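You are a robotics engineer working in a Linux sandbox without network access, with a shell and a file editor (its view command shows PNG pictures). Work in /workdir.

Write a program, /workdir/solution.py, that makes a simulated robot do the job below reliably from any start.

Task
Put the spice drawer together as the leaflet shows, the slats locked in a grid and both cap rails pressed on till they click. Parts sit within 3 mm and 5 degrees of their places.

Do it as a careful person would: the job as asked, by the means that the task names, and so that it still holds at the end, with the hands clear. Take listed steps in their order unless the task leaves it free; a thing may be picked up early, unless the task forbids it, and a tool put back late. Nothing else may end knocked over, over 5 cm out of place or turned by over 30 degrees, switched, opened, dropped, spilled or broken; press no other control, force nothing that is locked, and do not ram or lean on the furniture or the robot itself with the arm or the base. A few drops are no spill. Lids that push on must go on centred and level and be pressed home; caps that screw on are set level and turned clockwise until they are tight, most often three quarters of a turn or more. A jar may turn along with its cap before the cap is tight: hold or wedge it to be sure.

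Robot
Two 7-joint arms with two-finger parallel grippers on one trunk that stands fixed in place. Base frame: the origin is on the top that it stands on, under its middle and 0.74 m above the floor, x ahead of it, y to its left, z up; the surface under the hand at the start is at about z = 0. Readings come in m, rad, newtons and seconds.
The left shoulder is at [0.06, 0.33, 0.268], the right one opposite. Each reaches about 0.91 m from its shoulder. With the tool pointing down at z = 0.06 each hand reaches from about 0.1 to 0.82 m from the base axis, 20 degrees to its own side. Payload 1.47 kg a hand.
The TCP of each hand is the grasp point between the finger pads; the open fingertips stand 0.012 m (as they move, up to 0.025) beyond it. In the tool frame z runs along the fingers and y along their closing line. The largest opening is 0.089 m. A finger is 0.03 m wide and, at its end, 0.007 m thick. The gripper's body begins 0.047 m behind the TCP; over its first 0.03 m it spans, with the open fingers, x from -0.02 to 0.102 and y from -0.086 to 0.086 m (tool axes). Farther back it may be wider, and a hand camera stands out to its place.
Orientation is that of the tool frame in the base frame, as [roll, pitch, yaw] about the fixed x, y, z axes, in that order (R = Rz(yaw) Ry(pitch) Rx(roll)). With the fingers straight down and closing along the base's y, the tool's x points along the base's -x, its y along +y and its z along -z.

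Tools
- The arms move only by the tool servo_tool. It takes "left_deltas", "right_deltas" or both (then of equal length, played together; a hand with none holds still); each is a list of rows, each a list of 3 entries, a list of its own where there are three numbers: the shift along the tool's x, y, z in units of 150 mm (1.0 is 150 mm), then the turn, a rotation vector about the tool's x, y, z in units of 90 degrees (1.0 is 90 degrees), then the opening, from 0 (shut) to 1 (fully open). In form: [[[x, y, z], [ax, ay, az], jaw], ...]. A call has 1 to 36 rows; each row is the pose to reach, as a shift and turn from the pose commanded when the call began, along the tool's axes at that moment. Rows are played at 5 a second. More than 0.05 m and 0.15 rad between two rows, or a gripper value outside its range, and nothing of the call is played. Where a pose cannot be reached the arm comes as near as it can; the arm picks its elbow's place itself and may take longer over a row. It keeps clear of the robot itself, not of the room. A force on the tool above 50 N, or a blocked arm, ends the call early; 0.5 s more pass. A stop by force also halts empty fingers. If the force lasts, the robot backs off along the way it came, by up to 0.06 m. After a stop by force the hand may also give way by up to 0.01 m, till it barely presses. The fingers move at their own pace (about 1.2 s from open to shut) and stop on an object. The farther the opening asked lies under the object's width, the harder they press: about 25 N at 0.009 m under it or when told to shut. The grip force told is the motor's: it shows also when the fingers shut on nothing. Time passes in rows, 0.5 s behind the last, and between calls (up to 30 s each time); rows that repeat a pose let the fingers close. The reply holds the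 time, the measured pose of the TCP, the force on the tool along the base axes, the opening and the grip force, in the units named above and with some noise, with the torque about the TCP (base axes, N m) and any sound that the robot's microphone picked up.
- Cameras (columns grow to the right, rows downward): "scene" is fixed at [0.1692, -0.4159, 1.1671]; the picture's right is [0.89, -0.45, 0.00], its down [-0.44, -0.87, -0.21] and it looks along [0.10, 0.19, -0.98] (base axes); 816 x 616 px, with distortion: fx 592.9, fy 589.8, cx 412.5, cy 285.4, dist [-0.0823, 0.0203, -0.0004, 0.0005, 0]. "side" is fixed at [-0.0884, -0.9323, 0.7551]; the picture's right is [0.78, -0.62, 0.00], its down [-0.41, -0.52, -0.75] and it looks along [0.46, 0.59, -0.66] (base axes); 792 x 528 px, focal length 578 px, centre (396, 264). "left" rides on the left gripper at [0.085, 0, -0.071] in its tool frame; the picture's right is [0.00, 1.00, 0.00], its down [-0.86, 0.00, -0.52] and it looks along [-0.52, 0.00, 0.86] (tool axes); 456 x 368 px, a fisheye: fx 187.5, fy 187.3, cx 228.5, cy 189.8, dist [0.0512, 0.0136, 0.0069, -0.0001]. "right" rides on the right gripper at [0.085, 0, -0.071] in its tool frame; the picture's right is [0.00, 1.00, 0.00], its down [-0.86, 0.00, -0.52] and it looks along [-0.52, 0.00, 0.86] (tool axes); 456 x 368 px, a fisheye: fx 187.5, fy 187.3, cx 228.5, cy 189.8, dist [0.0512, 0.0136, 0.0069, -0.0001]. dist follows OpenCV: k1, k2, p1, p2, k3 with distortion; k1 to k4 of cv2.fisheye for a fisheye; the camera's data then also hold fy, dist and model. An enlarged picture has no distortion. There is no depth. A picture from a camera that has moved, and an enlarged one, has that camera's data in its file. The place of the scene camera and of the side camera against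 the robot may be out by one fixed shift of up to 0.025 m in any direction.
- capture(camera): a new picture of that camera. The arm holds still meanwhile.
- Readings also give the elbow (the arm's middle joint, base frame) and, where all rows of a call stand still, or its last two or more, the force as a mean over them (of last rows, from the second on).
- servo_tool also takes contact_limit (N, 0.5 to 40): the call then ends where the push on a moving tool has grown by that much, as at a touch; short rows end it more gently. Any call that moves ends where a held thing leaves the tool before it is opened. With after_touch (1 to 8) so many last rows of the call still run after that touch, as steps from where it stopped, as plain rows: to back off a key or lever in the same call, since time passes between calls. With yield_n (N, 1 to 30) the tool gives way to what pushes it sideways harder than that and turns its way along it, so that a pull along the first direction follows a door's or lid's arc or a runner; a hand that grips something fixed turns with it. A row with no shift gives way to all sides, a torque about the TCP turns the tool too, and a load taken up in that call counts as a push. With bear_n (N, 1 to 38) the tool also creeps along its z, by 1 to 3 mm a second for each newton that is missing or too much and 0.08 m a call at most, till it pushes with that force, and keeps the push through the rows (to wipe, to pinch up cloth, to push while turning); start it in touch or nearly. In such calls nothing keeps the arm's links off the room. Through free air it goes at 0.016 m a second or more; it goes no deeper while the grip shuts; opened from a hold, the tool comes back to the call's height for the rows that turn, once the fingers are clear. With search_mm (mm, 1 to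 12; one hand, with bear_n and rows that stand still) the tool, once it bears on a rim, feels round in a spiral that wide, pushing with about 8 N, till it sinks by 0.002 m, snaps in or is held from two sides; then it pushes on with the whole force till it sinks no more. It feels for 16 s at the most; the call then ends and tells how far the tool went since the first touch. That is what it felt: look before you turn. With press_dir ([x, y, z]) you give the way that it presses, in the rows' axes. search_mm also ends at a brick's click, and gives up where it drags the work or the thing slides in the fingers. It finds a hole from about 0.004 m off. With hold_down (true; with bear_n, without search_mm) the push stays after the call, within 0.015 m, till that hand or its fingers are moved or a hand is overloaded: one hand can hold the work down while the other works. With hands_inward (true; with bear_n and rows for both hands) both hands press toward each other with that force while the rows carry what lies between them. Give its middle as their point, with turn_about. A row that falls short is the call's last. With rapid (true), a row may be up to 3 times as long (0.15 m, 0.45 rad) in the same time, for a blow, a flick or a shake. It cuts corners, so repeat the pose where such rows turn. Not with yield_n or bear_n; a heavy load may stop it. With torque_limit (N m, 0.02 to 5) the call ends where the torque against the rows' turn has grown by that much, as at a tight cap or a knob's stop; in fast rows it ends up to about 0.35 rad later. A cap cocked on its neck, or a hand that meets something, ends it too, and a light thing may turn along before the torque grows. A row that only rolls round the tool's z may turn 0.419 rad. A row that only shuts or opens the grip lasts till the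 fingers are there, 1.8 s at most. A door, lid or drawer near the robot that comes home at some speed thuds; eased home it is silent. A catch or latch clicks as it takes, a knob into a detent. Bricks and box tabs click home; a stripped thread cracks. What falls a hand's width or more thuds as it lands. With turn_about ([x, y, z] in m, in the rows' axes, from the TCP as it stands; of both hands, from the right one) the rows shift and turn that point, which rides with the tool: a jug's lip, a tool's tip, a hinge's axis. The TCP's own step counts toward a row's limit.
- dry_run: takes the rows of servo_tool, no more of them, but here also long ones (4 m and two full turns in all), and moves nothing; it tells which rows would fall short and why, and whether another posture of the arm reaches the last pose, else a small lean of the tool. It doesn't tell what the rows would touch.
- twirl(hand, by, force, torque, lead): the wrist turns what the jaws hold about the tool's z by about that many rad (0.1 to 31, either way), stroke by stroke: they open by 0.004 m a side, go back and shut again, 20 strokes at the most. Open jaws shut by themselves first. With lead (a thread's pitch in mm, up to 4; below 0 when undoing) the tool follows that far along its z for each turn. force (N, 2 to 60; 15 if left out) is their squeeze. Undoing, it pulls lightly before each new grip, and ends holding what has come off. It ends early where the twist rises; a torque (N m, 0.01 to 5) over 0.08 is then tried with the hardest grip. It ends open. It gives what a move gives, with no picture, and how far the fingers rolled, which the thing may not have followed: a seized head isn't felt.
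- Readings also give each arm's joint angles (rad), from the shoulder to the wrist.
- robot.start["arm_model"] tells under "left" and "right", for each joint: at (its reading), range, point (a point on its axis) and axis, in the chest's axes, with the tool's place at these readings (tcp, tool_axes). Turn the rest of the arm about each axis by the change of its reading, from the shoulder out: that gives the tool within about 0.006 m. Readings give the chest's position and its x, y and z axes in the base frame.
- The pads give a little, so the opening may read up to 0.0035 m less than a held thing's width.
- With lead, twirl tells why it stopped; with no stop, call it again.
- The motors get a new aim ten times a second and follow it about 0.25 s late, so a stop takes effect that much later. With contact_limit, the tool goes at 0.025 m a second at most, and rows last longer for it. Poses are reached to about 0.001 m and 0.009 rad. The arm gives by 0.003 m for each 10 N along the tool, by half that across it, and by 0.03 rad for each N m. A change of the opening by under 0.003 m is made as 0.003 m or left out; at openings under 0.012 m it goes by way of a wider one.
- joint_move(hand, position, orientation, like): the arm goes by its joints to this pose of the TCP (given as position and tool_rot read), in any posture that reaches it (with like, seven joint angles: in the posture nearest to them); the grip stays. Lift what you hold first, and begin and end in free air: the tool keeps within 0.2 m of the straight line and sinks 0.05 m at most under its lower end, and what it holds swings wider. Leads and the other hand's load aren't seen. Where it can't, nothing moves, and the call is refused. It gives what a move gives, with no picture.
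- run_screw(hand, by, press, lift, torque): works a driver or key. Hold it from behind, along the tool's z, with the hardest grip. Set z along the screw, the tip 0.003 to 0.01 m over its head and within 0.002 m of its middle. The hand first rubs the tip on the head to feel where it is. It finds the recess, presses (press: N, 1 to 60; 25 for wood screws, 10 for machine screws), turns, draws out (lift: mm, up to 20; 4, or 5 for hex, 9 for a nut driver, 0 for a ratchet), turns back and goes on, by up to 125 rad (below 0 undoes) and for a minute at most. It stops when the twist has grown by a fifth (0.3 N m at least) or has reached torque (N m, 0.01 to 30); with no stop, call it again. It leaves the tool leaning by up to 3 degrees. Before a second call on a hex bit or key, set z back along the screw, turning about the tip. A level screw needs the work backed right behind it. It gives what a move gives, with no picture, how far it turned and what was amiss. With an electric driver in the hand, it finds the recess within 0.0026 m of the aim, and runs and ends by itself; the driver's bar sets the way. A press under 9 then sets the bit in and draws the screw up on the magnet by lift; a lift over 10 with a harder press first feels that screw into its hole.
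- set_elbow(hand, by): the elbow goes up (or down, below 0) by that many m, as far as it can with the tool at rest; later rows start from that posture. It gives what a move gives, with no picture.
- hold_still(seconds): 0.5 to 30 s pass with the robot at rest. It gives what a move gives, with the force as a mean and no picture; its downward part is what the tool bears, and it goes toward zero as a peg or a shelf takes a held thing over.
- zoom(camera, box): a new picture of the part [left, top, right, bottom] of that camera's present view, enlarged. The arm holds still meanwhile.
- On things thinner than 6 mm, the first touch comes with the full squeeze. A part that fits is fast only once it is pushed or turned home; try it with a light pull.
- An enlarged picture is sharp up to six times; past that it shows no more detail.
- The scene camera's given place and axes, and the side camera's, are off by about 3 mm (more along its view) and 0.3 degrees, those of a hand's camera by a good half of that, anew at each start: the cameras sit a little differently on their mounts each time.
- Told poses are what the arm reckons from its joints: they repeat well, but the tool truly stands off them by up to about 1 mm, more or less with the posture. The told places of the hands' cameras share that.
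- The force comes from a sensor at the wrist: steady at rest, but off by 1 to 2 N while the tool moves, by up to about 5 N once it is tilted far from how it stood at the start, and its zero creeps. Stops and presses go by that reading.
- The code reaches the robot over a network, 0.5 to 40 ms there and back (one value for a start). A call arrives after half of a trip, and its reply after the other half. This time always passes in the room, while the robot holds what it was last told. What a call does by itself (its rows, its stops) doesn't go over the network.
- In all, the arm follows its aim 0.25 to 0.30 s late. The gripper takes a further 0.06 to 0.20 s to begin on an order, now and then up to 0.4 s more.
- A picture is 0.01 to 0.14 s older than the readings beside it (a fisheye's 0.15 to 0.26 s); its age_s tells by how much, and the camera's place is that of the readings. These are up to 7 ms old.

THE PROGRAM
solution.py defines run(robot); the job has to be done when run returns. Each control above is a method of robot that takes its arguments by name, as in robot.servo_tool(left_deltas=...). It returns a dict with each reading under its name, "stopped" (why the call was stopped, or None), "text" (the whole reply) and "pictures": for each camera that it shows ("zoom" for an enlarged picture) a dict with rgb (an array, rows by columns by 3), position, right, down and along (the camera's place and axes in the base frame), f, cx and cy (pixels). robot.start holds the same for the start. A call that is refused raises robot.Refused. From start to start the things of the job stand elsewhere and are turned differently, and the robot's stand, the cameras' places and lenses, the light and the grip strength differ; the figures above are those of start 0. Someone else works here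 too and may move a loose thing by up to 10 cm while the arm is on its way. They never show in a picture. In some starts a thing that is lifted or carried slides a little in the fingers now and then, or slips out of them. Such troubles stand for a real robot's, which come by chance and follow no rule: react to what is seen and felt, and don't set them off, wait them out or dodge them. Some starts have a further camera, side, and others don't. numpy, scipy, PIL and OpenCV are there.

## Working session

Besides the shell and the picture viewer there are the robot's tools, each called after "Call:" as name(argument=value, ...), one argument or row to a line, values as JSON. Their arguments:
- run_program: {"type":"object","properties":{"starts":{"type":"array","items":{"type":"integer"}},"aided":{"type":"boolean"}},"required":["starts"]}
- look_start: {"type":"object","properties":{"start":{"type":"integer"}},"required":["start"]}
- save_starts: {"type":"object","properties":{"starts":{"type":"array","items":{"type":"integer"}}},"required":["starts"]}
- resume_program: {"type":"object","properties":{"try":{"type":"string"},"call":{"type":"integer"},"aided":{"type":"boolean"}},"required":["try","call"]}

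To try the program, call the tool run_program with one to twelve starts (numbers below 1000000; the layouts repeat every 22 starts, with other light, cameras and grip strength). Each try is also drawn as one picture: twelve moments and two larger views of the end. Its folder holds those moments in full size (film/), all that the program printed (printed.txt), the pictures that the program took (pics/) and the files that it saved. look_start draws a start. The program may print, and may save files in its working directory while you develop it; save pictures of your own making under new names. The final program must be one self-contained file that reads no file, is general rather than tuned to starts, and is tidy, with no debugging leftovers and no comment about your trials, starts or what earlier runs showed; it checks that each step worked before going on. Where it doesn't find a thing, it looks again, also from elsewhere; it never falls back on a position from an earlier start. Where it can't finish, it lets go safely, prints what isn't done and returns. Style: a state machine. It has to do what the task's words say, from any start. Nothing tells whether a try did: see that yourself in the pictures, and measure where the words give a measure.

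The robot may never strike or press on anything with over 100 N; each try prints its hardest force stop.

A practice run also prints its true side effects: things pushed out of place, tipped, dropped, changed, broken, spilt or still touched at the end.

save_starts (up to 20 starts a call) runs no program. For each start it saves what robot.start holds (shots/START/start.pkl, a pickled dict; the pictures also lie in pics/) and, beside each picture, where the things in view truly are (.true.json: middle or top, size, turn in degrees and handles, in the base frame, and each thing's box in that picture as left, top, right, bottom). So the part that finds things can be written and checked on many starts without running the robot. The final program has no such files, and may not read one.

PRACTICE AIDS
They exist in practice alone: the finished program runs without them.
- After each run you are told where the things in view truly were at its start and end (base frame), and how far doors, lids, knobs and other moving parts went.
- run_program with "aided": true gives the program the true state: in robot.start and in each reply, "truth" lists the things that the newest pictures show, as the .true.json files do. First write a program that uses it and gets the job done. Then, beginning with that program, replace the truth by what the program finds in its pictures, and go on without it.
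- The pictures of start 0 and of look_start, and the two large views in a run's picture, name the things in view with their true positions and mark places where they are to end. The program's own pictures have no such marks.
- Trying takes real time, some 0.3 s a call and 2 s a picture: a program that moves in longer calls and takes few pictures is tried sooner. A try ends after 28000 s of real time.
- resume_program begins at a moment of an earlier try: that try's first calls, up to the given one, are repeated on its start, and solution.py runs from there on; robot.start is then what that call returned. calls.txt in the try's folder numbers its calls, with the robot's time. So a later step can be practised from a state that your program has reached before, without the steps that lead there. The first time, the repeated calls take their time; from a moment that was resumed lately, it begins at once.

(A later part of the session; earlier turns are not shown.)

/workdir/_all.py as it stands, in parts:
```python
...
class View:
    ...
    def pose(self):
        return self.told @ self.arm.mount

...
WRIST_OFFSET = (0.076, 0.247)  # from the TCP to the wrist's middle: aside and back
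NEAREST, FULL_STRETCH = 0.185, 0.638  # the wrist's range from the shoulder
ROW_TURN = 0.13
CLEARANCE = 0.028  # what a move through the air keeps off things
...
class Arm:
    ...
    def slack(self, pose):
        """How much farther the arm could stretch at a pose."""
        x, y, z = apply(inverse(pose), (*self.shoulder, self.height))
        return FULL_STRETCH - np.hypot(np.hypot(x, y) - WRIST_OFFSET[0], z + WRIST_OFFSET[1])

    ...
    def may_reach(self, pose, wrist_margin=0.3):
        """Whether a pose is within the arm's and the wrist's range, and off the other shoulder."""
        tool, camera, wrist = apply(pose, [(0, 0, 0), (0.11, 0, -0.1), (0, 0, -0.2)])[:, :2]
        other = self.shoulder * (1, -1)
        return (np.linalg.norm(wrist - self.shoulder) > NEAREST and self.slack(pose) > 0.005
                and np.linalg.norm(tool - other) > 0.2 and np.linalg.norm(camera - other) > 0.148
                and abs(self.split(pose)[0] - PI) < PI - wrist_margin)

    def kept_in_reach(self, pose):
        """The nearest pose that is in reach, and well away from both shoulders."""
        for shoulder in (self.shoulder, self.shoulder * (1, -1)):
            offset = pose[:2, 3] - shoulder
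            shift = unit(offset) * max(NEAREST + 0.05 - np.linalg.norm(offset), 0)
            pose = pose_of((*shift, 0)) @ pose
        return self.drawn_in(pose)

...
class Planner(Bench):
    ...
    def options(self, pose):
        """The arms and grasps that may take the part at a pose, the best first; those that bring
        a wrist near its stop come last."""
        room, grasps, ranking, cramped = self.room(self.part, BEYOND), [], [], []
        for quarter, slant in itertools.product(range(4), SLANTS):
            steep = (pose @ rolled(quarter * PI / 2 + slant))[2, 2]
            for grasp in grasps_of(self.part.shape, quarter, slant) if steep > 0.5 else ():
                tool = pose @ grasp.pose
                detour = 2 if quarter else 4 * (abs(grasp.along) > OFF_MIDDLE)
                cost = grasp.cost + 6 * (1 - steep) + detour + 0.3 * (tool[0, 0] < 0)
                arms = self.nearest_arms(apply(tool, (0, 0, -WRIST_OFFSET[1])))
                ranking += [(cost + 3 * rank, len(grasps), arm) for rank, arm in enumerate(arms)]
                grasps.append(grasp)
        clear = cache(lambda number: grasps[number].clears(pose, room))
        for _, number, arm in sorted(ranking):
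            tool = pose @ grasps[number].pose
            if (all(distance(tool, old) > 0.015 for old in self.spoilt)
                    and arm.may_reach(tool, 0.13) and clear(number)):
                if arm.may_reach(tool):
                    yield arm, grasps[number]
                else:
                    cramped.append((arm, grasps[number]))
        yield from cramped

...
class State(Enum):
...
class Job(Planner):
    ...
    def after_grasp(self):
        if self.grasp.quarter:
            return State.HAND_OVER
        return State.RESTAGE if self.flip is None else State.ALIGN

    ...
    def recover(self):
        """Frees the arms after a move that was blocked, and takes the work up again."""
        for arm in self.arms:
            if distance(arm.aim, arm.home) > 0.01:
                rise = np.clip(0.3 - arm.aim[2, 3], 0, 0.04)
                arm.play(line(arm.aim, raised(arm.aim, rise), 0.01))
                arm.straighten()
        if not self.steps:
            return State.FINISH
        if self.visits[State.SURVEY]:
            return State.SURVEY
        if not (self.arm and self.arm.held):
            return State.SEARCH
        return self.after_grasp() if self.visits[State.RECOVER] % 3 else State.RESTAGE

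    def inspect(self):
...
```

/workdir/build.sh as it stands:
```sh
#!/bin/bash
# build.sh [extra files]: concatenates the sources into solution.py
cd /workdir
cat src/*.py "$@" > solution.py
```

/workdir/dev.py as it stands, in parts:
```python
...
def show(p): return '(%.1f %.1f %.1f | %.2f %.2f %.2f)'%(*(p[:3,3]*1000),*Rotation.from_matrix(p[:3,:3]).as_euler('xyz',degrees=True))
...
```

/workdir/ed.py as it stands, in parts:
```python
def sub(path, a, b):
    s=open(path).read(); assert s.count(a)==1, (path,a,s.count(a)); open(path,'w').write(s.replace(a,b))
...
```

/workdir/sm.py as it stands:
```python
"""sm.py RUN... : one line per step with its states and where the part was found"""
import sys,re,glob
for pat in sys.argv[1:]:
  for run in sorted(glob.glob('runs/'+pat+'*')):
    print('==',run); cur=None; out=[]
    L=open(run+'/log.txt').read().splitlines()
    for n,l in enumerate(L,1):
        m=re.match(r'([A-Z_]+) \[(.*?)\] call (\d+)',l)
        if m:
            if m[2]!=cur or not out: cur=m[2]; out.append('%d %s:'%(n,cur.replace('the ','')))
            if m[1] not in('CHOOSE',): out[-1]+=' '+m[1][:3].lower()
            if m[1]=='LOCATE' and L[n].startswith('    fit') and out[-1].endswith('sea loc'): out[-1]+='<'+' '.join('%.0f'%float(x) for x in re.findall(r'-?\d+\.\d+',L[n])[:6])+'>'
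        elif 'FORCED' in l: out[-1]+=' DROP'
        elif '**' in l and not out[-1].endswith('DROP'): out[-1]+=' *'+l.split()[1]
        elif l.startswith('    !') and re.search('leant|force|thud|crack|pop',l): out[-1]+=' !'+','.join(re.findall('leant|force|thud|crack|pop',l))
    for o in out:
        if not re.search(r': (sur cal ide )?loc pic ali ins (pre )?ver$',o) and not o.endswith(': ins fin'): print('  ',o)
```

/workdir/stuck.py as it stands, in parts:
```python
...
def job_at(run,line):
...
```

```bash
cd /workdir; sed -n '/CHOOSE \[the left cap rail/,$p' runs/036_start35/log.txt | cut -c1-220 | head -24; sed -n '/LOCATE \[the left cap rail\] call 454/,/ALIGN/p' runs/036_start25/log.txt | cut -c1-220; cat ed.py; cat t23.py | head -60
```

```text
CHOOSE [the left cap rail] call 349 t=645 cpu=56
LOCATE [the left cap rail] call 349 t=645 cpu=56
    fit cap rail v62-62 (349.5 251.5 -0.1 | -0.00 -0.17 175.26) step [-0.1 -0.1 -0.5  0.   0.3 -0.8] sup 0.83 end 0.41 n 132 ev 63
PICK [the left cap rail] call 354 t=659 cpu=57
    grasp left q 0 along -80 open 42 w 18.1 (-80.0 0.0 26.8 | 180.00 0.00 180.00)
RESTAGE [the left cap rail] call 360 t=668 cpu=57
LOCATE [the left cap rail] call 365 t=677 cpu=57
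    fit cap rail v63-63 (390.5 276.6 -0.6 | 0.09 0.12 175.30) step [ 0.2 -0.3 -0.1 -0.   0.9 -0.1] sup 0.95 end 0.84 n 128 ev 77
PICK [the left cap rail] call 368 t=680 cpu=57
    grasp left q 0 along -10 open 42 w 18.1 (-10.0 0.0 26.8 | 180.00 0.00 180.00)
ALIGN [the left cap rail] call 374 t=690 cpu=57
    fit frame v64-65 (314.4 -179.4 -0.0 | -0.00 0.00 -0.01) step [-0.6  0.6 -0.  -0.   0.   0.4] sup 0.70 end 0.61 n 213 ev 75
    fit cap rail v64-64 (313.8 -69.2 119.5 | -0.04 -0.46 179.96) step [ 0.  -0.3 -0.  -0.2 -6.   1.3] sup 0.83 end 0.99 n 77 ev 37
INSERT [the left cap rail] call 377 t=695 cpu=57
      feel False (314.6 -41.8 113.2 | -0.04 -0.29 179.96) [ 0.1  -0.2  -1.    0.03  0.01  0.  ]
      feel False (314.0 -41.5 106.2 | -0.04 -0.29 179.96) [ 0.4  -0.3  -0.8   0.04  0.05  0.  ]
      feel False (314.1 -41.1 99.1 | -0.04 -0.29 179.96) [ 0.1  -0.3  -0.9   0.04  0.01  0.01]
      feel False (315.1 -41.5 92.3 | -0.04 -0.34 179.96) [ 0.3  -0.3  -0.8   0.05  0.05  0.  ]
      feel False (314.1 -41.7 85.1 | -0.04 -0.29 179.96) [ 0.2  -0.1  -0.9  -0.01  0.02  0.02]
      feel True (314.4 -41.5 80.1 | -0.04 -0.34 179.96) [ 0.2  -0.1   0.1   0.02  0.07  0.01]
PRESS [the left cap rail] call 388 t=710 cpu=57
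      feel True (314.0 -41.5 118.3 | -179.91 0.29 0.00) [ 0.   -0.2   0.5   0.    0.04  0.01]
    ! left heard: snap
VERIFY [the left cap rail] call 398 t=723 cpu=57
LOCATE [the left cap rail] call 454 t=860 cpu=94
    fit cap rail v94-94 (233.7 268.1 0.4 | 0.01 -0.27 1.69) step [ 1.6  0.2 -0.2 -0.  -0.1 -0.4] sup 0.95 end 0.62 n 128 ev 76
PICK [the left cap rail] call 457 t=879 cpu=94
    grasp left q 0 along 10 open 30 w 18.0 (10.0 0.0 26.8 | 180.00 0.00 -0.00)
ALIGN [the left cap rail] call 463 t=890 cpu=94
def sub(path, a, b):
    s=open(path).read(); assert s.count(a)==1, (path,a,s.count(a)); open(path,'w').write(s.replace(a,b))
def between(path, a, b, new):
    s=open(path).read(); i=s.index(a); j=s.index(b,i) if b else len(s); open(path,'w').write(s[:i]+new+s[j:])
G='src/g_job.py'; A='src/e_arm.py'; D='src/d_search.py'; V='src/c_vision.py'; GEO='src/a_geometry.py'; SH='src/b_shapes.py'; GR='src/f_grasps.py'
"""planner coverage with the spares already fitted"""
from t17 import *
def later(j):
    """fits the spares first, if the part is not in the frame"""
    if np.abs(apply(inverse(j.frame.pose),j.part.middle))[1]<0.144 and abs(j.part.middle[0]-0.315)<0.13: return False
    n=0
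    for p in j.spares():
        if j.steps[0].shape is not j.part.shape: break
        p.pose=j.frame.pose@j.step.seat; j.fitted[p]=j.step.seat; j.steps=j.steps[1:]; n+=1
    return n>0
if __name__=='__main__':
    from collections import defaultdict
    C=defaultdict(Counter); stuck=[]
    for key,j in jobs(sys.argv[1]):
        kind='now' if any(j.options(j.part.pose)) else 'later' if later(j) and any(j.options(j.part.pose)) else 'push' if any(x[0] for x in j.pushes()) else 'NONE'
        C[j.part.shape.name+(' lift' if key[2]<4 else ' carry')][kind]+=1
        if kind in('push','NONE'): print(key,j.part.shape.name,show(j.part.pose),np.round(j.part.middle*1000),kind,flush=True)
    for k,c in C.items(): print(k,dict(c))
```

```bash
cd /workdir; cp -r src src_bak6; python - <<'E'
from ed import *
sub(A,"""NEAREST, FULL_STRETCH = 0.185, 0.638  # the wrist's range from the shoulder
""","""NEAREST = 0.185  # how near the hand may come to its shoulder, seen from above
FOLDED, FULL_STRETCH = 0.14, 0.638  # from the shoulder to the wrist: elbow nearly shut, and open
""")
sub(A,"""    def kept_in_reach(self, pose):""","""    def at_ease(self, pose):
        \"\"\"Whether a pose is in reach with the wrist and the elbow well off their stops.\"\"\"
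        return self.may_reach(pose) and self.slack(pose) < FULL_STRETCH - FOLDED

    def kept_in_reach(self, pose):""")
sub(G,"""        a wrist near its stop come last.""","""        a joint near its stop come last.""")
sub(G,"""                if arm.may_reach(tool):
                    yield arm""","""                if arm.at_ease(tool):
                    yield arm""")
sub(G,"""        if not (self.arm and self.arm.held):
            return State.SEARCH
        return self.after_grasp() if self.visits[State.RECOVER] % 3 else State.RESTAGE
""","""        if self.arm and self.arm.held:
            return self.after_grasp() if self.visits[State.RECOVER] % 3 else State.RESTAGE
        if self.part and self.grasp:
            self.spoilt.append(self.part.pose @ self.grasp.pose)
        return State.SEARCH
""")
E
./build.sh tail_dev.py; awk 'length>100' src/*.py; cat t17.py | head -50; cat stuck.py | head -30
```

```text
from dev import *
import drop, dev
class FR:
    Refused=KeyError
    start=pickle.load(open('shots/0/start.pkl','rb'))
Arm.can_reach=lambda s,p: True
Bench.park=lambda s,a: None
def jobs(seed):
    D=pickle.load(open(f'drops_{seed}.pkl','rb')); cur=None
    for run,done,k,q in D:
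        if run!=cur: st=drop.stages(run); cur=run
        T,part,hov=st[done]; j=Job(FR); j.frame=T[0]; j.part=Thing(part.shape,q); T=[j.part if t is part else t for t in T]
        j.parts=[t for t in T[1:] if t.shape in (*RACKS,RAIL,LEAFLET)]; j.fixtures=[t for t in T[1:] if t not in j.parts]
        j.steps=STEPS[done:]
        for s in STEPS[:done]:
            p=min((t for t in j.parts if t.shape is s.shape and t is not j.part),key=lambda t:distance(t.pose,j.frame.pose@s.seat)); j.fitted[p]=inverse(j.frame.pose)@p.pose
        j.part.pose=raised(q,0.0005)
        yield (run,done,k),j
if __name__=='__main__':
    from collections import defaultdict
    if '-n' in sys.argv: dev.SLANTS=[(0,0)]
    C=defaultdict(Counter)
    for key,j in jobs(sys.argv[1]):
        t0=time.time(); ok=j.plan()
        kind='NONE' if not ok else 'q%d%s%s'%(j.grasp.quarter,'' if j.flip is not None or j.grasp.quarter else 'r','')
        if not ok:
            P=list(j.pushes()); p=any(x[0] for x in P)
            if p: kind='push'; ok=True
            elif sum(t.shape is j.part.shape and t not in j.fitted for t in j.parts)>1: kind='other'
            if not p and P: kind+='+stir'
        C[j.part.shape.name+(' lift' if key[2]<4 else ' carry')][kind]+=1
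        if not ok or '-v' in sys.argv: print(key,j.part.shape.name,show(j.part.pose),kind,'%.0fs'%(time.time()-t0),flush=True)
    for k,c in C.items(): print(k,dict(c))
"""the job at a line of a run's log, offline"""
from t17 import *
import re
def job_at(run,line):
    L=open(f'runs/{run}/log.txt').read().splitlines()
    k=sum(1 for l in L[:line] if re.match('[A-Z]',l))-1
    S=pickle.load(open(f'runs/{run}/states.pkl','rb'))[k]
    j=Job(FR); shapes=[FRAME,*KIT,*RACKS.values()]
    T=[Thing(next(s for s in shapes if s.name==n and (n!='rack' or np.allclose(s.boxes,b))),p) for n,p,b in S['things']]
    j.frame,j.parts=T[0],[t for t in T[1:] if t.shape in (*RACKS,RAIL,LEAFLET)]
    j.fixtures=[t for t in T[1:] if t not in j.parts]
    j.fitted,j.steps,j.part={T[i]:x for i,x in S['fitted']},STEPS[S['done']:],S['part'] and T[S['part']]
    return j
CASES=(('028_start1',279),('028_start3',466),('028_start3',665),('028_start8',328),('028_start8',410),('028_start14',679),('028_start14',796))
if __name__=='__main__':
    for c in CASES:
        j=job_at(*c); t=time.time(); o=list(itertools.islice(j.options(j.part.pose),3)); print(c,show(j.part.pose),'%.1fs'%(time.time()-t))
        for a,g in o: print('   ',a.name,g.quarter,'al %.0f w %.1f op %.1f cost %.1f'%(g.along*1000,g.width*1000,g.opening*1000,g.cost),show(j.part.pose@g.pose),bool(g.in_line))
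```

```bash
cd /workdir; python - <<'E'
from stuck import *
for c in (('036_start25',249),('036_start25',37),('036_start25',65),('036_start25',94),('036_start25',173),('036_start25',229)):
    j=job_at(*c); t=time.time(); o=list(itertools.islice(j.options(j.part.pose),3)); print(c,j.part.shape.name,show(j.part.pose),'%.1fs'%(time.time()-t))
    for a,g in o: print('   ',a.name,g.quarter,'al %.0f w %.1f op %.1f cost %.1f'%(g.along*1000,g.width*1000,g.opening*1000,g.cost),show(j.part.pose@g.pose),'fold %.3f'%(FULL_STRETCH-a.slack(j.part.pose@g.pose)))
E
cat tail_drop.py; cat /tmp/cfg.py
```

```text
('036_start25', 249) cap rail (231.5 267.5 0.6 | 0.00 -0.26 1.67) 1.1s
    left 0 al 50 w 18.0 op 30.0 cost 3.1 (281.3 269.0 25.1 | -180.00 -0.26 1.67) fold 0.153
    left 0 al 40 w 18.0 op 30.0 cost 3.2 (271.3 268.7 27.6 | -180.00 -0.26 1.67) fold 0.143
    left 0 al 45 w 18.0 op 30.0 cost 3.4 (276.3 268.8 27.6 | -180.00 -0.26 1.67) fold 0.148
('036_start25', 37) back panel (329.1 24.6 5.5 | -0.03 0.11 -179.84) 1.0s
    left 0 al 0 w 12.0 op 36.0 cost 0.0 (329.0 24.6 74.0 | -179.97 -0.11 0.16) fold 0.335
    left 0 al -5 w 12.0 op 36.0 cost 0.2 (334.0 24.6 74.1 | -179.97 -0.11 0.16) fold 0.338
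    left 0 al 5 w 12.0 op 36.0 cost 0.2 (324.0 24.5 74.0 | -179.97 -0.11 0.16) fold 0.332
('036_start25', 65) front (403.6 -650.0 0.2 | -0.05 -0.09 0.31) 2.3s
    right 0 al 0 w 16.0 op 40.0 cost 0.0 (403.6 -675.9 98.7 | 179.95 -0.09 0.31) fold 0.418
    right 0 al -5 w 16.0 op 40.0 cost 0.2 (398.6 -675.9 98.7 | 179.95 -0.09 0.31) fold 0.415
    right 0 al 5 w 16.0 op 40.0 cost 0.2 (408.6 -675.9 98.7 | 179.95 -0.09 0.31) fold 0.422
('036_start25', 94) short slat (329.3 77.4 5.2 | 0.02 -0.11 0.11) 0.7s
    left 0 al 0 w 6.0 op 30.0 cost 0.0 (329.2 77.3 58.0 | -179.98 -0.11 0.11) fold 0.295
    left 0 al -5 w 6.0 op 30.0 cost 0.2 (324.2 77.3 57.9 | -179.98 -0.11 0.11) fold 0.292
    left 0 al 5 w 6.0 op 30.0 cost 0.2 (334.2 77.4 58.0 | -179.98 -0.11 0.11) fold 0.299
('036_start25', 173) long slat (329.6 -384.8 6.0 | 0.01 -0.13 0.20) 0.9s
    right 0 al 35 w 6.0 op 30.0 cost 0.6 (364.4 -384.6 65.9 | -179.99 -0.13 0.20) fold 0.237
    right 0 al 40 w 6.0 op 30.0 cost 0.8 (369.4 -384.6 65.9 | -179.99 -0.13 0.20) fold 0.242
    right 0 al 30 w 6.0 op 30.0 cost 0.9 (359.4 -384.7 65.9 | -179.99 -0.13 0.20) fold 0.232
('036_start25', 229) cap rail (437.4 -560.8 0.1 | -0.00 -0.07 -3.77) 0.2s
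    right 0 al 10 w 18.0 op 42.0 cost 1.2 (447.3 -561.4 27.0 | 180.00 -0.07 -3.77) fold 0.375
    right 0 al 5 w 18.0 op 42.0 cost 1.4 (442.4 -561.1 27.0 | 180.00 -0.07 -3.77) fold 0.371
    right 0 al 15 w 18.0 op 42.0 cost 1.4 (452.3 -561.7 27.0 | 180.00 -0.07 -3.77) fold 0.379


# ================= forced drops (development only)
_move = Bench.move
_DROPPED = set()
def _move2(self, arm, goal):
    if not (_CTX['state'] == 'align' and arm.held and self.step.name not in _DROPPED and self.step.shape in DROP_SHAPES):
        return _move(self, arm, goal)
    _DROPPED.add(self.step.name)
    rng = _CTX.setdefault('rng', np.random.default_rng(SEED + int(arm.robot.start['pictures']['left']['rgb'].sum())))
    def go(path):
        del arm.go
        cut = int(rng.integers(1, (len(path) if rng.random() < 0.5 else min(7, len(path))) + 1))
        arm.go(path[:cut]); _log('    FORCED DROP', cut, len(path), _show(arm.held.pose))
        arm.held, arm.opening = None, arm.width + 0.012
        arm.play(path[cut:cut + 3] + [path[min(cut + 2, len(path) - 1)]] * 4)
        raise Dropped
    arm.go = go
    _move(self, arm, goal)
Bench.move = _move2
SEED, DROP_SHAPES = 2, (BACK, FRONT, SHORT, LONG, RAIL)
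```

```bash
cd /workdir; echo 'SEED, DROP_SHAPES = 3, (BACK, FRONT, SHORT, LONG, RAIL)' > /tmp/cfg.py; ./build.sh tail_dev.py tail_drop.py /tmp/cfg.py
```

```text
(no output)
```

Call:
run_program(
  starts=[3,5,10,13,17,20],
)

```text
start 3: the program ran to its end; ended at 2714 s after 1306 calls; force stops 0; side effects: wd rail was dropped, not set down; picture: runs/037_start3/film.png
truly, at the start (base frame, m): drawer back panel middle [0.33, 0.025, 0.04], turned 180.0 degrees; spice drawer front middle [0.403, -0.673, 0.05], turned 0.0 degrees; short divider slat middle [0.33, 0.078, 0.032], turned 0.0 degrees; short divider slat middle [0.33, 0.126, 0.032], turned 0.0 degrees; short divider slat middle [0.33, 0.174, 0.032], turned 0.0 degrees; long divider slat middle [0.33, -0.385, 0.032], turned 0.0 degrees; long divider slat middle [0.33, -0.433, 0.032], turned 0.0 degrees; cap rail middle [0.232, 0.268, 0.007], turned -88.0 degrees; cap rail middle [0.437, -0.562, 0.007], turned -94.0 degrees; drawer leaflet middle [0.608, -0.163, 0.133], turned -89.0 degrees; drawer frame middle [0.315, -0.18, 0.046], turned -90.0 degrees
truly, at the end (base frame, m): drawer back panel middle [0.42, -0.182, 0.043], turned 90.0 degrees; spice drawer front middle [0.189, -0.182, 0.058], turned -90.0 degrees; short divider slat middle [0.315, -0.249, 0.035], turned 0.0 degrees; short divider slat middle [0.315, -0.182, 0.035], turned 0.0 degrees; short divider slat middle [0.315, -0.115, 0.035], turned 0.0 degrees; long divider slat middle [0.349, -0.181, 0.035], turned 90.0 degrees; long divider slat middle [0.282, -0.182, 0.035], turned 90.0 degrees; cap rail middle [0.309, -0.014, 0.011], turned 90.0 degrees; cap rail middle [0.315, -0.319, 0.086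], turned -90.0 degrees
Not done: the left cap rail
extra {'choose': -1, 'locate': 22, 'pick': 16, 'align': 15, 'DROPPED': 12, 'search': 22, 'hand_over': 6, 'insert': 6, 'verify': -1, 'press': 1, 'BLOCKED': 2, 'recover': 2, 'dislodge': 2, 'restage': 1} t=2714 cpu=500

start 5: the program ran to its end; ended at 1851 s after 873 calls; force stops 0; side effects: none; picture: runs/037_start5/film.png
truly, at the start (base frame, m): drawer back panel middle [0.33, 0.025, 0.04], turned -180.0 degrees; spice drawer front middle [0.33, -0.499, 0.055], turned 0.0 degrees; short divider slat middle [0.33, 0.078, 0.032], turned 0.0 degrees; short divider slat middle [0.33, 0.126, 0.032], turned 0.0 degrees; short divider slat middle [0.33, 0.174, 0.032], turned 0.0 degrees; long divider slat middle [0.33, -0.385, 0.032], turned 0.0 degrees; long divider slat middle [0.33, -0.433, 0.032], turned 0.0 degrees; cap rail middle [0.329, 0.277, 0.007], turned 110.0 degrees; cap rail middle [0.31, -0.653, 0.007], turned 60.0 degrees; drawer frame middle [0.315, -0.18, 0.046], turned -90.0 degrees; drawer leaflet middle [0.592, -0.202, 0.133], turned -87.0 degrees
truly, at the end (base frame, m): drawer back panel middle [0.419, -0.181, 0.043], turned 90.0 degrees; spice drawer front middle [0.189, -0.182, 0.058], turned -90.0 degrees; short divider slat middle [0.315, -0.248, 0.035], turned 0.0 degrees; short divider slat middle [0.315, -0.181, 0.035], turned 0.0 degrees; short divider slat middle [0.315, -0.114, 0.035], turned 0.0 degrees; long divider slat middle [0.349, -0.181, 0.035], turned 90.0 degrees; long divider slat middle [0.282, -0.18, 0.035], turned 90.0 degrees; cap rail middle [0.329, 0.277, 0.007], turned 110.0 degrees; cap rail middle [0.311, -0.65, 0.007],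 turned 61.0 degrees
Not done: the right cap rail, the left cap rail
extra {'choose': -2, 'locate': 16, 'pick': 9, 'align': 5, 'DROPPED': 8, 'search': 19, 'hand_over': 3, 'insert': -3, 'verify': -2} t=1851 cpu=281

start 10: the program ran to its end; ended at 753 s after 338 calls; force stops 0; side effects: none; picture: runs/037_start10/film.png
truly, at the start (base frame, m): drawer back panel middle [0.33, 0.025, 0.04], turned -180.0 degrees; spice drawer front middle [0.33, -0.499, 0.055], turned 0.0 degrees; short divider slat middle [0.33, 0.078, 0.032], turned 0.0 degrees; short divider slat middle [0.33, 0.126, 0.032], turned 0.0 degrees; short divider slat middle [0.33, 0.174, 0.032], turned 0.0 degrees; long divider slat middle [0.33, -0.385, 0.032], turned 0.0 degrees; long divider slat middle [0.33, -0.433, 0.032], turned 0.0 degrees; cap rail middle [0.38, 0.284, 0.007], turned -85.0 degrees; cap rail middle [0.3, -0.673, 0.007], turned 38.0 degrees; drawer leaflet middle [0.606, -0.055, 0.133], turned -94.0 degrees; drawer frame middle [0.315, -0.18, 0.046], turned -90.0 degrees
truly, at the end (base frame, m): drawer back panel middle [0.419, -0.18, 0.043], turned 90.0 degrees; spice drawer front middle [0.188, -0.18, 0.058], turned -90.0 degrees; short divider slat middle [0.36, -0.174, 0.011], turned 103.0 degrees; short divider slat middle [0.33, 0.126, 0.032], turned 0.0 degrees; short divider slat middle [0.33, 0.174, 0.032], turned 0.0 degrees; long divider slat middle [0.33, -0.385, 0.032], turned 0.0 degrees; long divider slat middle [0.33, -0.433, 0.032], turned 0.0 degrees; cap rail middle [0.38, 0.284, 0.007], turned -85.0 degrees; cap rail middle [0.3, -0.673, 0.007], turned 38.0 degrees
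Not done: the right short slat, the middle short slat, the left short slat, the far long slat, the near long slat, the right cap rail, the left cap rail
extra {'choose': -7, 'locate': 2, 'pick': -2, 'align': -4, 'DROPPED': 4, 'search': 7, 'restage': 1, 'insert': -7, 'verify': -7, 'hand_over': 1, 'dislodge': 4} t=753 cpu=155

start 13: the program ran to its end; ended at 1632 s after 818 calls; force stops 0; side effects: none; picture: runs/037_start13/film.png
truly, at the start (base frame, m): drawer back panel middle [0.33, 0.025, 0.04], turned 180.0 degrees; spice drawer front middle [0.33, -0.499, 0.055], turned 0.0 degrees; short divider slat middle [0.33, 0.078, 0.032], turned 0.0 degrees; short divider slat middle [0.33, 0.126, 0.032], turned 0.0 degrees; short divider slat middle [0.33, 0.174, 0.032], turned 0.0 degrees; long divider slat middle [0.33, -0.385, 0.032], turned 0.0 degrees; long divider slat middle [0.33, -0.433, 0.032], turned 0.0 degrees; cap rail middle [0.35, 0.251, 0.007], turned -95.0 degrees; cap rail middle [0.385, -0.622, 0.007], turned -83.0 degrees; drawer leaflet middle [0.599, -0.097, 0.133], turned -84.0 degrees; drawer frame middle [0.315, -0.18, 0.046], turned -90.0 degrees
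truly, at the end (base frame, m): drawer back panel middle [0.419, -0.181, 0.043], turned 90.0 degrees; spice drawer front middle [0.189, -0.18, 0.058], turned -90.0 degrees; short divider slat middle [0.315, -0.248, 0.035], turned 0.0 degrees; short divider slat middle [0.315, -0.181, 0.035], turned 0.0 degrees; short divider slat middle [0.315, -0.114, 0.035], turned 0.0 degrees; long divider slat middle [0.349, -0.182, 0.035], turned 90.0 degrees; long divider slat middle [0.281, -0.181, 0.035], turned 90.0 degrees; cap rail middle [0.315, -0.043, 0.086], turned -90.0 degrees; cap rail middle [0.315, -0.319, 0.086], turned -90.0 degrees
The drawer is assembled.
extra {'locate': 13, 'pick': 10, 'align': 9, 'DROPPED': 9, 'search': 10, 'hand_over': 5, 'restage': 1} t=1632 cpu=223

start 17: the program ran to its end; ended at 1463 s after 743 calls; force stops 0; side effects: none; picture: runs/037_start17/film.png
truly, at the start (base frame, m): drawer back panel middle [0.33, 0.025, 0.04], turned -180.0 degrees; spice drawer front middle [0.33, -0.499, 0.055], turned 0.0 degrees; short divider slat middle [0.33, 0.078, 0.032], turned 0.0 degrees; short divider slat middle [0.33, 0.126, 0.032], turned 0.0 degrees; short divider slat middle [0.33, 0.174, 0.032], turned 0.0 degrees; long divider slat middle [0.33, -0.385, 0.032], turned 0.0 degrees; long divider slat middle [0.33, -0.433, 0.032], turned 0.0 degrees; cap rail middle [0.3, 0.297, 0.007], turned 107.0 degrees; cap rail middle [0.4, -0.645, 0.007], turned 85.0 degrees; drawer leaflet middle [0.601, -0.125, 0.133], turned -93.0 degrees; drawer frame middle [0.315, -0.18, 0.046], turned -90.0 degrees
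truly, at the end (base frame, m): drawer back panel middle [0.419, -0.179, 0.043], turned 90.0 degrees; spice drawer front middle [0.189, -0.181, 0.058], turned -90.0 degrees; short divider slat middle [0.315, -0.247, 0.035], turned 1.0 degrees; short divider slat middle [0.315, -0.18, 0.035], turned 1.0 degrees; short divider slat middle [0.315, -0.113, 0.035], turned 1.0 degrees; long divider slat middle [0.348, -0.18, 0.035], turned 90.0 degrees; long divider slat middle [0.281, -0.181, 0.035], turned 90.0 degrees; cap rail middle [0.315, -0.042, 0.086], turned 90.0 degrees; cap rail middle [0.315, -0.318, 0.086], turned 90.0 degrees
The drawer is assembled.
extra {'locate': 10, 'pick': 9, 'align': 10, 'DROPPED': 9, 'search': 9, 'hand_over': 3} t=1463 cpu=163

start 20: the program ran to its end; ended at 1626 s after 757 calls; force stops 0; side effects: none; picture: runs/037_start20/film.png
truly, at the start (base frame, m): drawer back panel middle [0.33, 0.025, 0.04], turned -180.0 degrees; spice drawer front middle [0.33, -0.499, 0.055], turned 0.0 degrees; short divider slat middle [0.33, 0.078, 0.032], turned 0.0 degrees; short divider slat middle [0.33, 0.126, 0.032], turned 0.0 degrees; short divider slat middle [0.33, 0.174, 0.032], turned 0.0 degrees; long divider slat middle [0.33, -0.385, 0.032], turned 0.0 degrees; long divider slat middle [0.33, -0.433, 0.032], turned 0.0 degrees; cap rail middle [0.363, 0.276, 0.007], turned -82.0 degrees; cap rail middle [0.273, -0.646, 0.007], turned 81.0 degrees; drawer leaflet middle [0.604, -0.161, 0.133], turned -87.0 degrees; drawer frame middle [0.315, -0.18, 0.046], turned -90.0 degrees
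truly, at the end (base frame, m): drawer back panel middle [0.419, -0.181, 0.043], turned 90.0 degrees; spice drawer front middle [0.189, -0.181, 0.058], turned -90.0 degrees; short divider slat middle [0.315, -0.248, 0.035], turned 0.0 degrees; short divider slat middle [0.315, -0.181, 0.035], turned 0.0 degrees; short divider slat middle [0.315, -0.113, 0.035], turned 0.0 degrees; long divider slat middle [0.475, -0.168, 0.008], turned -86.0 degrees; long divider slat middle [0.474, 0.017, 0.004], turned -88.0 degrees; cap rail middle [0.363, 0.276, 0.007], turned -82.0 degrees; cap rail middle [0.273, -0.646, 0.007], turned 81.0 degrees
Not done: the far long slat, the near long slat, the right cap rail, the left cap rail
extra {'choose': -4, 'locate': 7, 'pick': 5, 'align': 2, 'DROPPED': 7, 'search': 8, 'hand_over': 17, 'insert': -4, 'verify': -4, 'restage': 1} t=1626 cpu=197
```

```bash
cd /workdir; python sm.py 037 | cut -c1-900
```

```text
== runs/037_start10
   1 back panel: sur cal ide loc pic ali DROP sea loc<327 21 24 52 0 -180> pic res loc pic ali ins ver
   98 front: loc pic ali DROP sea loc<229 -181 89 -0 -0 -90> pic ali ins ver
   157 right short slat: loc pic ali DROP sea loc<339 -200 49 90 -23 -1> pic han *Dropped sea loc dis sea loc dis sea loc dis sea loc dis fin
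== runs/037_start13
   1 back panel: sur cal ide loc pic ali DROP sea loc<332 61 29 -90 -0 -180> pic han ali ins ver
   292 front: loc pic ali DROP sea loc<334 -501 7 -65 -0 -0> pic han ali ins ver
   350 right short slat: loc pic ali DROP sea loc<330 78 6 0 -0 -0> pic ali ins ver
   436 middle short slat: loc pic ali DROP sea loc<333 125 6 0 0 180> pic ali ins ver
   483 left short slat: loc pic ali DROP !thud *Dropped sea loc<354 58 24 -87 -0 179> pic han ali ins ver
   535 far long slat: loc pic ali DROP !thud *Dropped sea loc<356 -379 28 -116 -0 -0> pic han ali ins ver
   586 near long slat: loc loc pic ali DROP sea loc<339 -454 20 -90 0 -170> pic han ali ins ver
   640 right cap rail: loc pic ali DROP !thud *Dropped sea loc<386 -618 0 0 -0 7> pic ali ins pre ver
   685 left cap rail: loc pic res loc pic ali DROP sea loc<390 275 7 -17 -1 -5> sea loc<388 277 5 0 -1 -5> loc pic ali ins pre ver
== runs/037_start17
   1 back panel: sur cal ide loc pic ali DROP sea loc<338 -105 14 -90 -0 -176> pic han ali ins ver
   95 front: loc pic ali DROP sea loc<328 -505 8 -67 0 0> pic han ali ali ins ver
   159 right short slat: loc pic ali DROP sea loc<331 78 5 -0 -0 180> pic ali ins ver
   206 middle short slat: loc pic ali DROP !thud *Dropped sea loc<328 126 5 0 0 -0> pic ali ins ver
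   254 left short slat: loc pic ali DROP sea loc<330 173 5 0 -0 0> pic ali ins ver
   300 far long slat: loc pic ali DROP sea loc<333 -385 7 -0 -0 180> pic ali ins ver
   345 near long slat: loc loc pic ali DROP sea loc<325 -211 79 -90 6 67> pic han ali ins ver
   397 right cap rail: loc pic ali DROP !thud *Dropped sea loc<399 -647 3 -0 1 -4> pic ali ins pre ver
   441 left cap rail: loc pic ali DROP sea loc<296 299 1 -0 -0 -162> pic ali ins pre ver
== runs/037_start20
   1 back panel: sur cal ide loc pic ali DROP !thud *Dropped sea loc<298 34 25 -65 0 -180> pic han ali ins ver
   186 front: loc pic ali DROP sea loc<327 -468 39 76 0 4> pic han ali ins ver
   246 right short slat: loc pic ali DROP sea loc<343 -63 51 -90 24 -173> pic han ali ins ver
   299 middle short slat: loc pic ali DROP !thud *Dropped sea loc<346 55 25 -90 0 -179> pic han res loc sea loc<491 165 2 -90 0 -135> pic han ali ins ver
   374 left short slat: loc pic ali DROP !thud *Dropped sea loc<334 159 23 -0 0 180> pic *Dropped sea loc<334 160 23 0 -0 -0> pic ali ins ver
   446 far long slat: loc loc pic ali DROP !thud *Dropped sea loc<334 -370 25 90 -0 -5> pic han han han han han han han han han han han han fin !thud,thud
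== runs/037_start3
   1 back panel: sur cal ide loc pic ali DROP sea loc<331 31 23 -62 -0 -180> pic han ali ins ver
   88 front: loc pic ali DROP sea loc<448 -444 91 128 1 -1> pic *Dropped sea loc<472 -393 71 90 14 -2> pic han ali ins ver
   184 right short slat: loc pic ali DROP sea loc<344 -134 50 -90 23 178> pic han ali ins ver
   235 middle short slat: loc pic *Dropped sea loc<330 126 5 -0 0 180> pic ali DROP !thud *Dropped sea loc<328 86 23 0 0 -179> pic ali ins ver
   302 left short slat: loc pic ali DROP sea loc<329 174 5 -0 0 -180> pic ali ins ver
   346 far long slat: loc loc pic ali *Dropped sea loc<338 -386 6 -0 0 -180> pic ali ins ver
   393 near long slat: sea loc<286 -434 5 0 0 -180> pic ali DROP !thud *Dropped sea loc<325 -401 19 90 0 5> pic han ali ins ver
   455 right cap rail: loc pic ali DROP sea loc<436 -562 0 0 0 -4> pic ali ins pre ver
   494 left cap rail: loc pic ali DROP sea loc<248 285 8 -84 0 -178> pic han ali ins pre *Blocked rec sea loc<265 -23 19 79 5 179> pic sea loc dis sea loc dis sea loc<360 -7 21 -103 0 -180> sea loc<358 -5 20 -101 0 -180> pic sea loc<359 -8 7 -0 0 -179> sea loc<362 -8 5 0 1 -179> pic res loc sea loc<455 188 3 0 1 91> pic ali ins ali ins ali ins ali ins ali ins ali ins pre *Blocked rec sea !thud loc pic han !thud *Dropped sea fin
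== runs/037_start5
   1 back panel: sur cal ide loc pic ali DROP sea loc<342 40 29 -90 0 -179> pic han ali ins ver
   114 front: loc pic ali DROP sea loc<345 -364 92 90 -0 -10> pic han ali ins ver
   173 right short slat: loc pic ali DROP !thud *Dropped sea loc<335 77 6 0 0 -180> pic ali ins ver
   222 middle short slat: loc pic ali DROP !thud *Dropped sea ver
   248 left short slat: loc pic ali DROP sea loc<328 173 6 -0 0 -180> pic ali ins ver
   294 far long slat: loc pic ali DROP !thud *Dropped sea loc<355 -331 7 -62 -1 179> pic han ali ins ver
   347 near long slat: loc pic ali DROP sea loc<336 -433 6 0 -0 -180> pic ali ins ver
   392 right cap rail: loc pic ali DROP sea loc<314 -648 10 80 -0 -29> pic sea loc<314 -646 9 79 -0 -30> pic sea loc<315 -647 10 80 -0 -29> pic sea loc<314 -644 9 79 0 -30> pic sea loc<316 -643 9 79 -0 -29> sea loc<315 -643 9 79 0 -29> sea loc<318 -644 9 79 -0 -29> sea loc<316 -643 9 79 -0 -29> sea loc<316 -643 9 79 -0 -29> sea loc<316 -644 9 79 -0 -29> sea loc<315 -643 9 78 -0 -29> sea fin
```

```bash
cd /workdir; awk 'NR>=446' runs/037_start20/log.txt | grep -v "^    fit" | cut -c1-230 | head -70
```

```text
CHOOSE [the far long slat] call 534 t=1109 cpu=152
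LOCATE [the far long slat] call 534 t=1109 cpu=152
LOCATE [the far long slat] call 540 t=1129 cpu=153
PICK [the far long slat] call 543 t=1131 cpu=153
    grasp right q 0 along 35 open 30 w 6.0 (35.0 0.0 59.8 | 180.00 0.00 -0.00)
ALIGN [the far long slat] call 549 t=1141 cpu=153
    FORCED DROP 5 21 (331.6 -381.7 120.0 | -0.09 0.03 0.17)
    ! right heard: thud
    ** Dropped ['(280.4 559.9 330.0 | -179.91 0.11 -0.11)', '(374.1 -346.5 180.1 | -179.79 -0.29 14.04)']
SEARCH [the far long slat] call 551 t=1146 cpu=153
      misfit [365.7  -2.5]
LOCATE [the far long slat] call 571 t=1178 cpu=172
PICK [the far long slat] call 574 t=1204 cpu=173
    grasp right q 3 along 110 open 78 w 54.4 (110.0 12.1 27.0 | 90.00 0.00 0.00)
HAND_OVER [the far long slat] call 580 t=1214 cpu=173
    grasp right q 3 along 110 open 78 w 54.4 (110.0 12.1 27.0 | 90.00 0.00 0.00)
HAND_OVER [the far long slat] call 593 t=1249 cpu=175
    grasp right q 3 along 110 open 78 w 54.1 (110.0 12.1 27.0 | 90.00 0.00 0.00)
HAND_OVER [the far long slat] call 607 t=1280 cpu=177
    grasp right q 3 along 110 open 78 w 54.1 (110.0 12.1 27.0 | 90.00 0.00 0.00)
HAND_OVER [the far long slat] call 621 t=1311 cpu=178
    grasp right q 3 along 110 open 78 w 54.1 (110.0 12.1 27.0 | 90.00 0.00 0.00)
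HAND_OVER [the far long slat] call 635 t=1342 cpu=179
    grasp right q 3 along 110 open 78 w 54.1 (110.0 12.1 27.0 | 90.00 0.00 0.00)
HAND_OVER [the far long slat] call 649 t=1374 cpu=181
    grasp right q 3 along 110 open 78 w 54.1 (110.0 12.1 27.0 | 90.00 0.00 0.00)
HAND_OVER [the far long slat] call 663 t=1404 cpu=182
    grasp right q 3 along 110 open 78 w 54.1 (110.0 12.1 27.0 | 90.00 0.00 0.00)
HAND_OVER [the far long slat] call 677 t=1436 cpu=183
    grasp right q 3 along 110 open 78 w 54.1 (110.0 12.1 27.0 | 90.00 0.00 0.00)
HAND_OVER [the far long slat] call 691 t=1467 cpu=185
    grasp right q 3 along 110 open 78 w 54.1 (110.0 12.1 27.0 | 90.00 0.00 0.00)
HAND_OVER [the far long slat] call 705 t=1498 cpu=186
    grasp right q 3 along 110 open 78 w 54.1 (110.0 12.1 27.0 | 90.00 0.00 0.00)
HAND_OVER [the far long slat] call 719 t=1529 cpu=188
    grasp right q 3 along 110 open 78 w 54.1 (110.0 12.1 27.0 | 90.00 0.00 0.00)
HAND_OVER [the far long slat] call 733 t=1560 cpu=189
    grasp right q 3 along 110 open 78 w 54.1 (110.0 12.1 27.0 | 90.00 0.00 0.00)
FINISH [the far long slat] call 747 t=1591 cpu=190
    ! right right hand out of reach, approached as far as the arm can: row 23 (row 23: the arm would meet the other arm; short by 0.016 m and 0.087 rad)
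    short right 49 (391.7 120.4 504.1 | 162.72 0.00 152.69) of (485.0 195.0 41.2 | 180.00 0.00 135.00) q [0.635, 0.206, 0.351, 1.086, -0.033, 1.564, -1.7] 
    ! right right hand out of reach, approached as far as the arm can: row 1 (row 1: the arm would meet the other arm; short by 0.004 m and 0.0 rad)
    ! right heard: thud, thud
```

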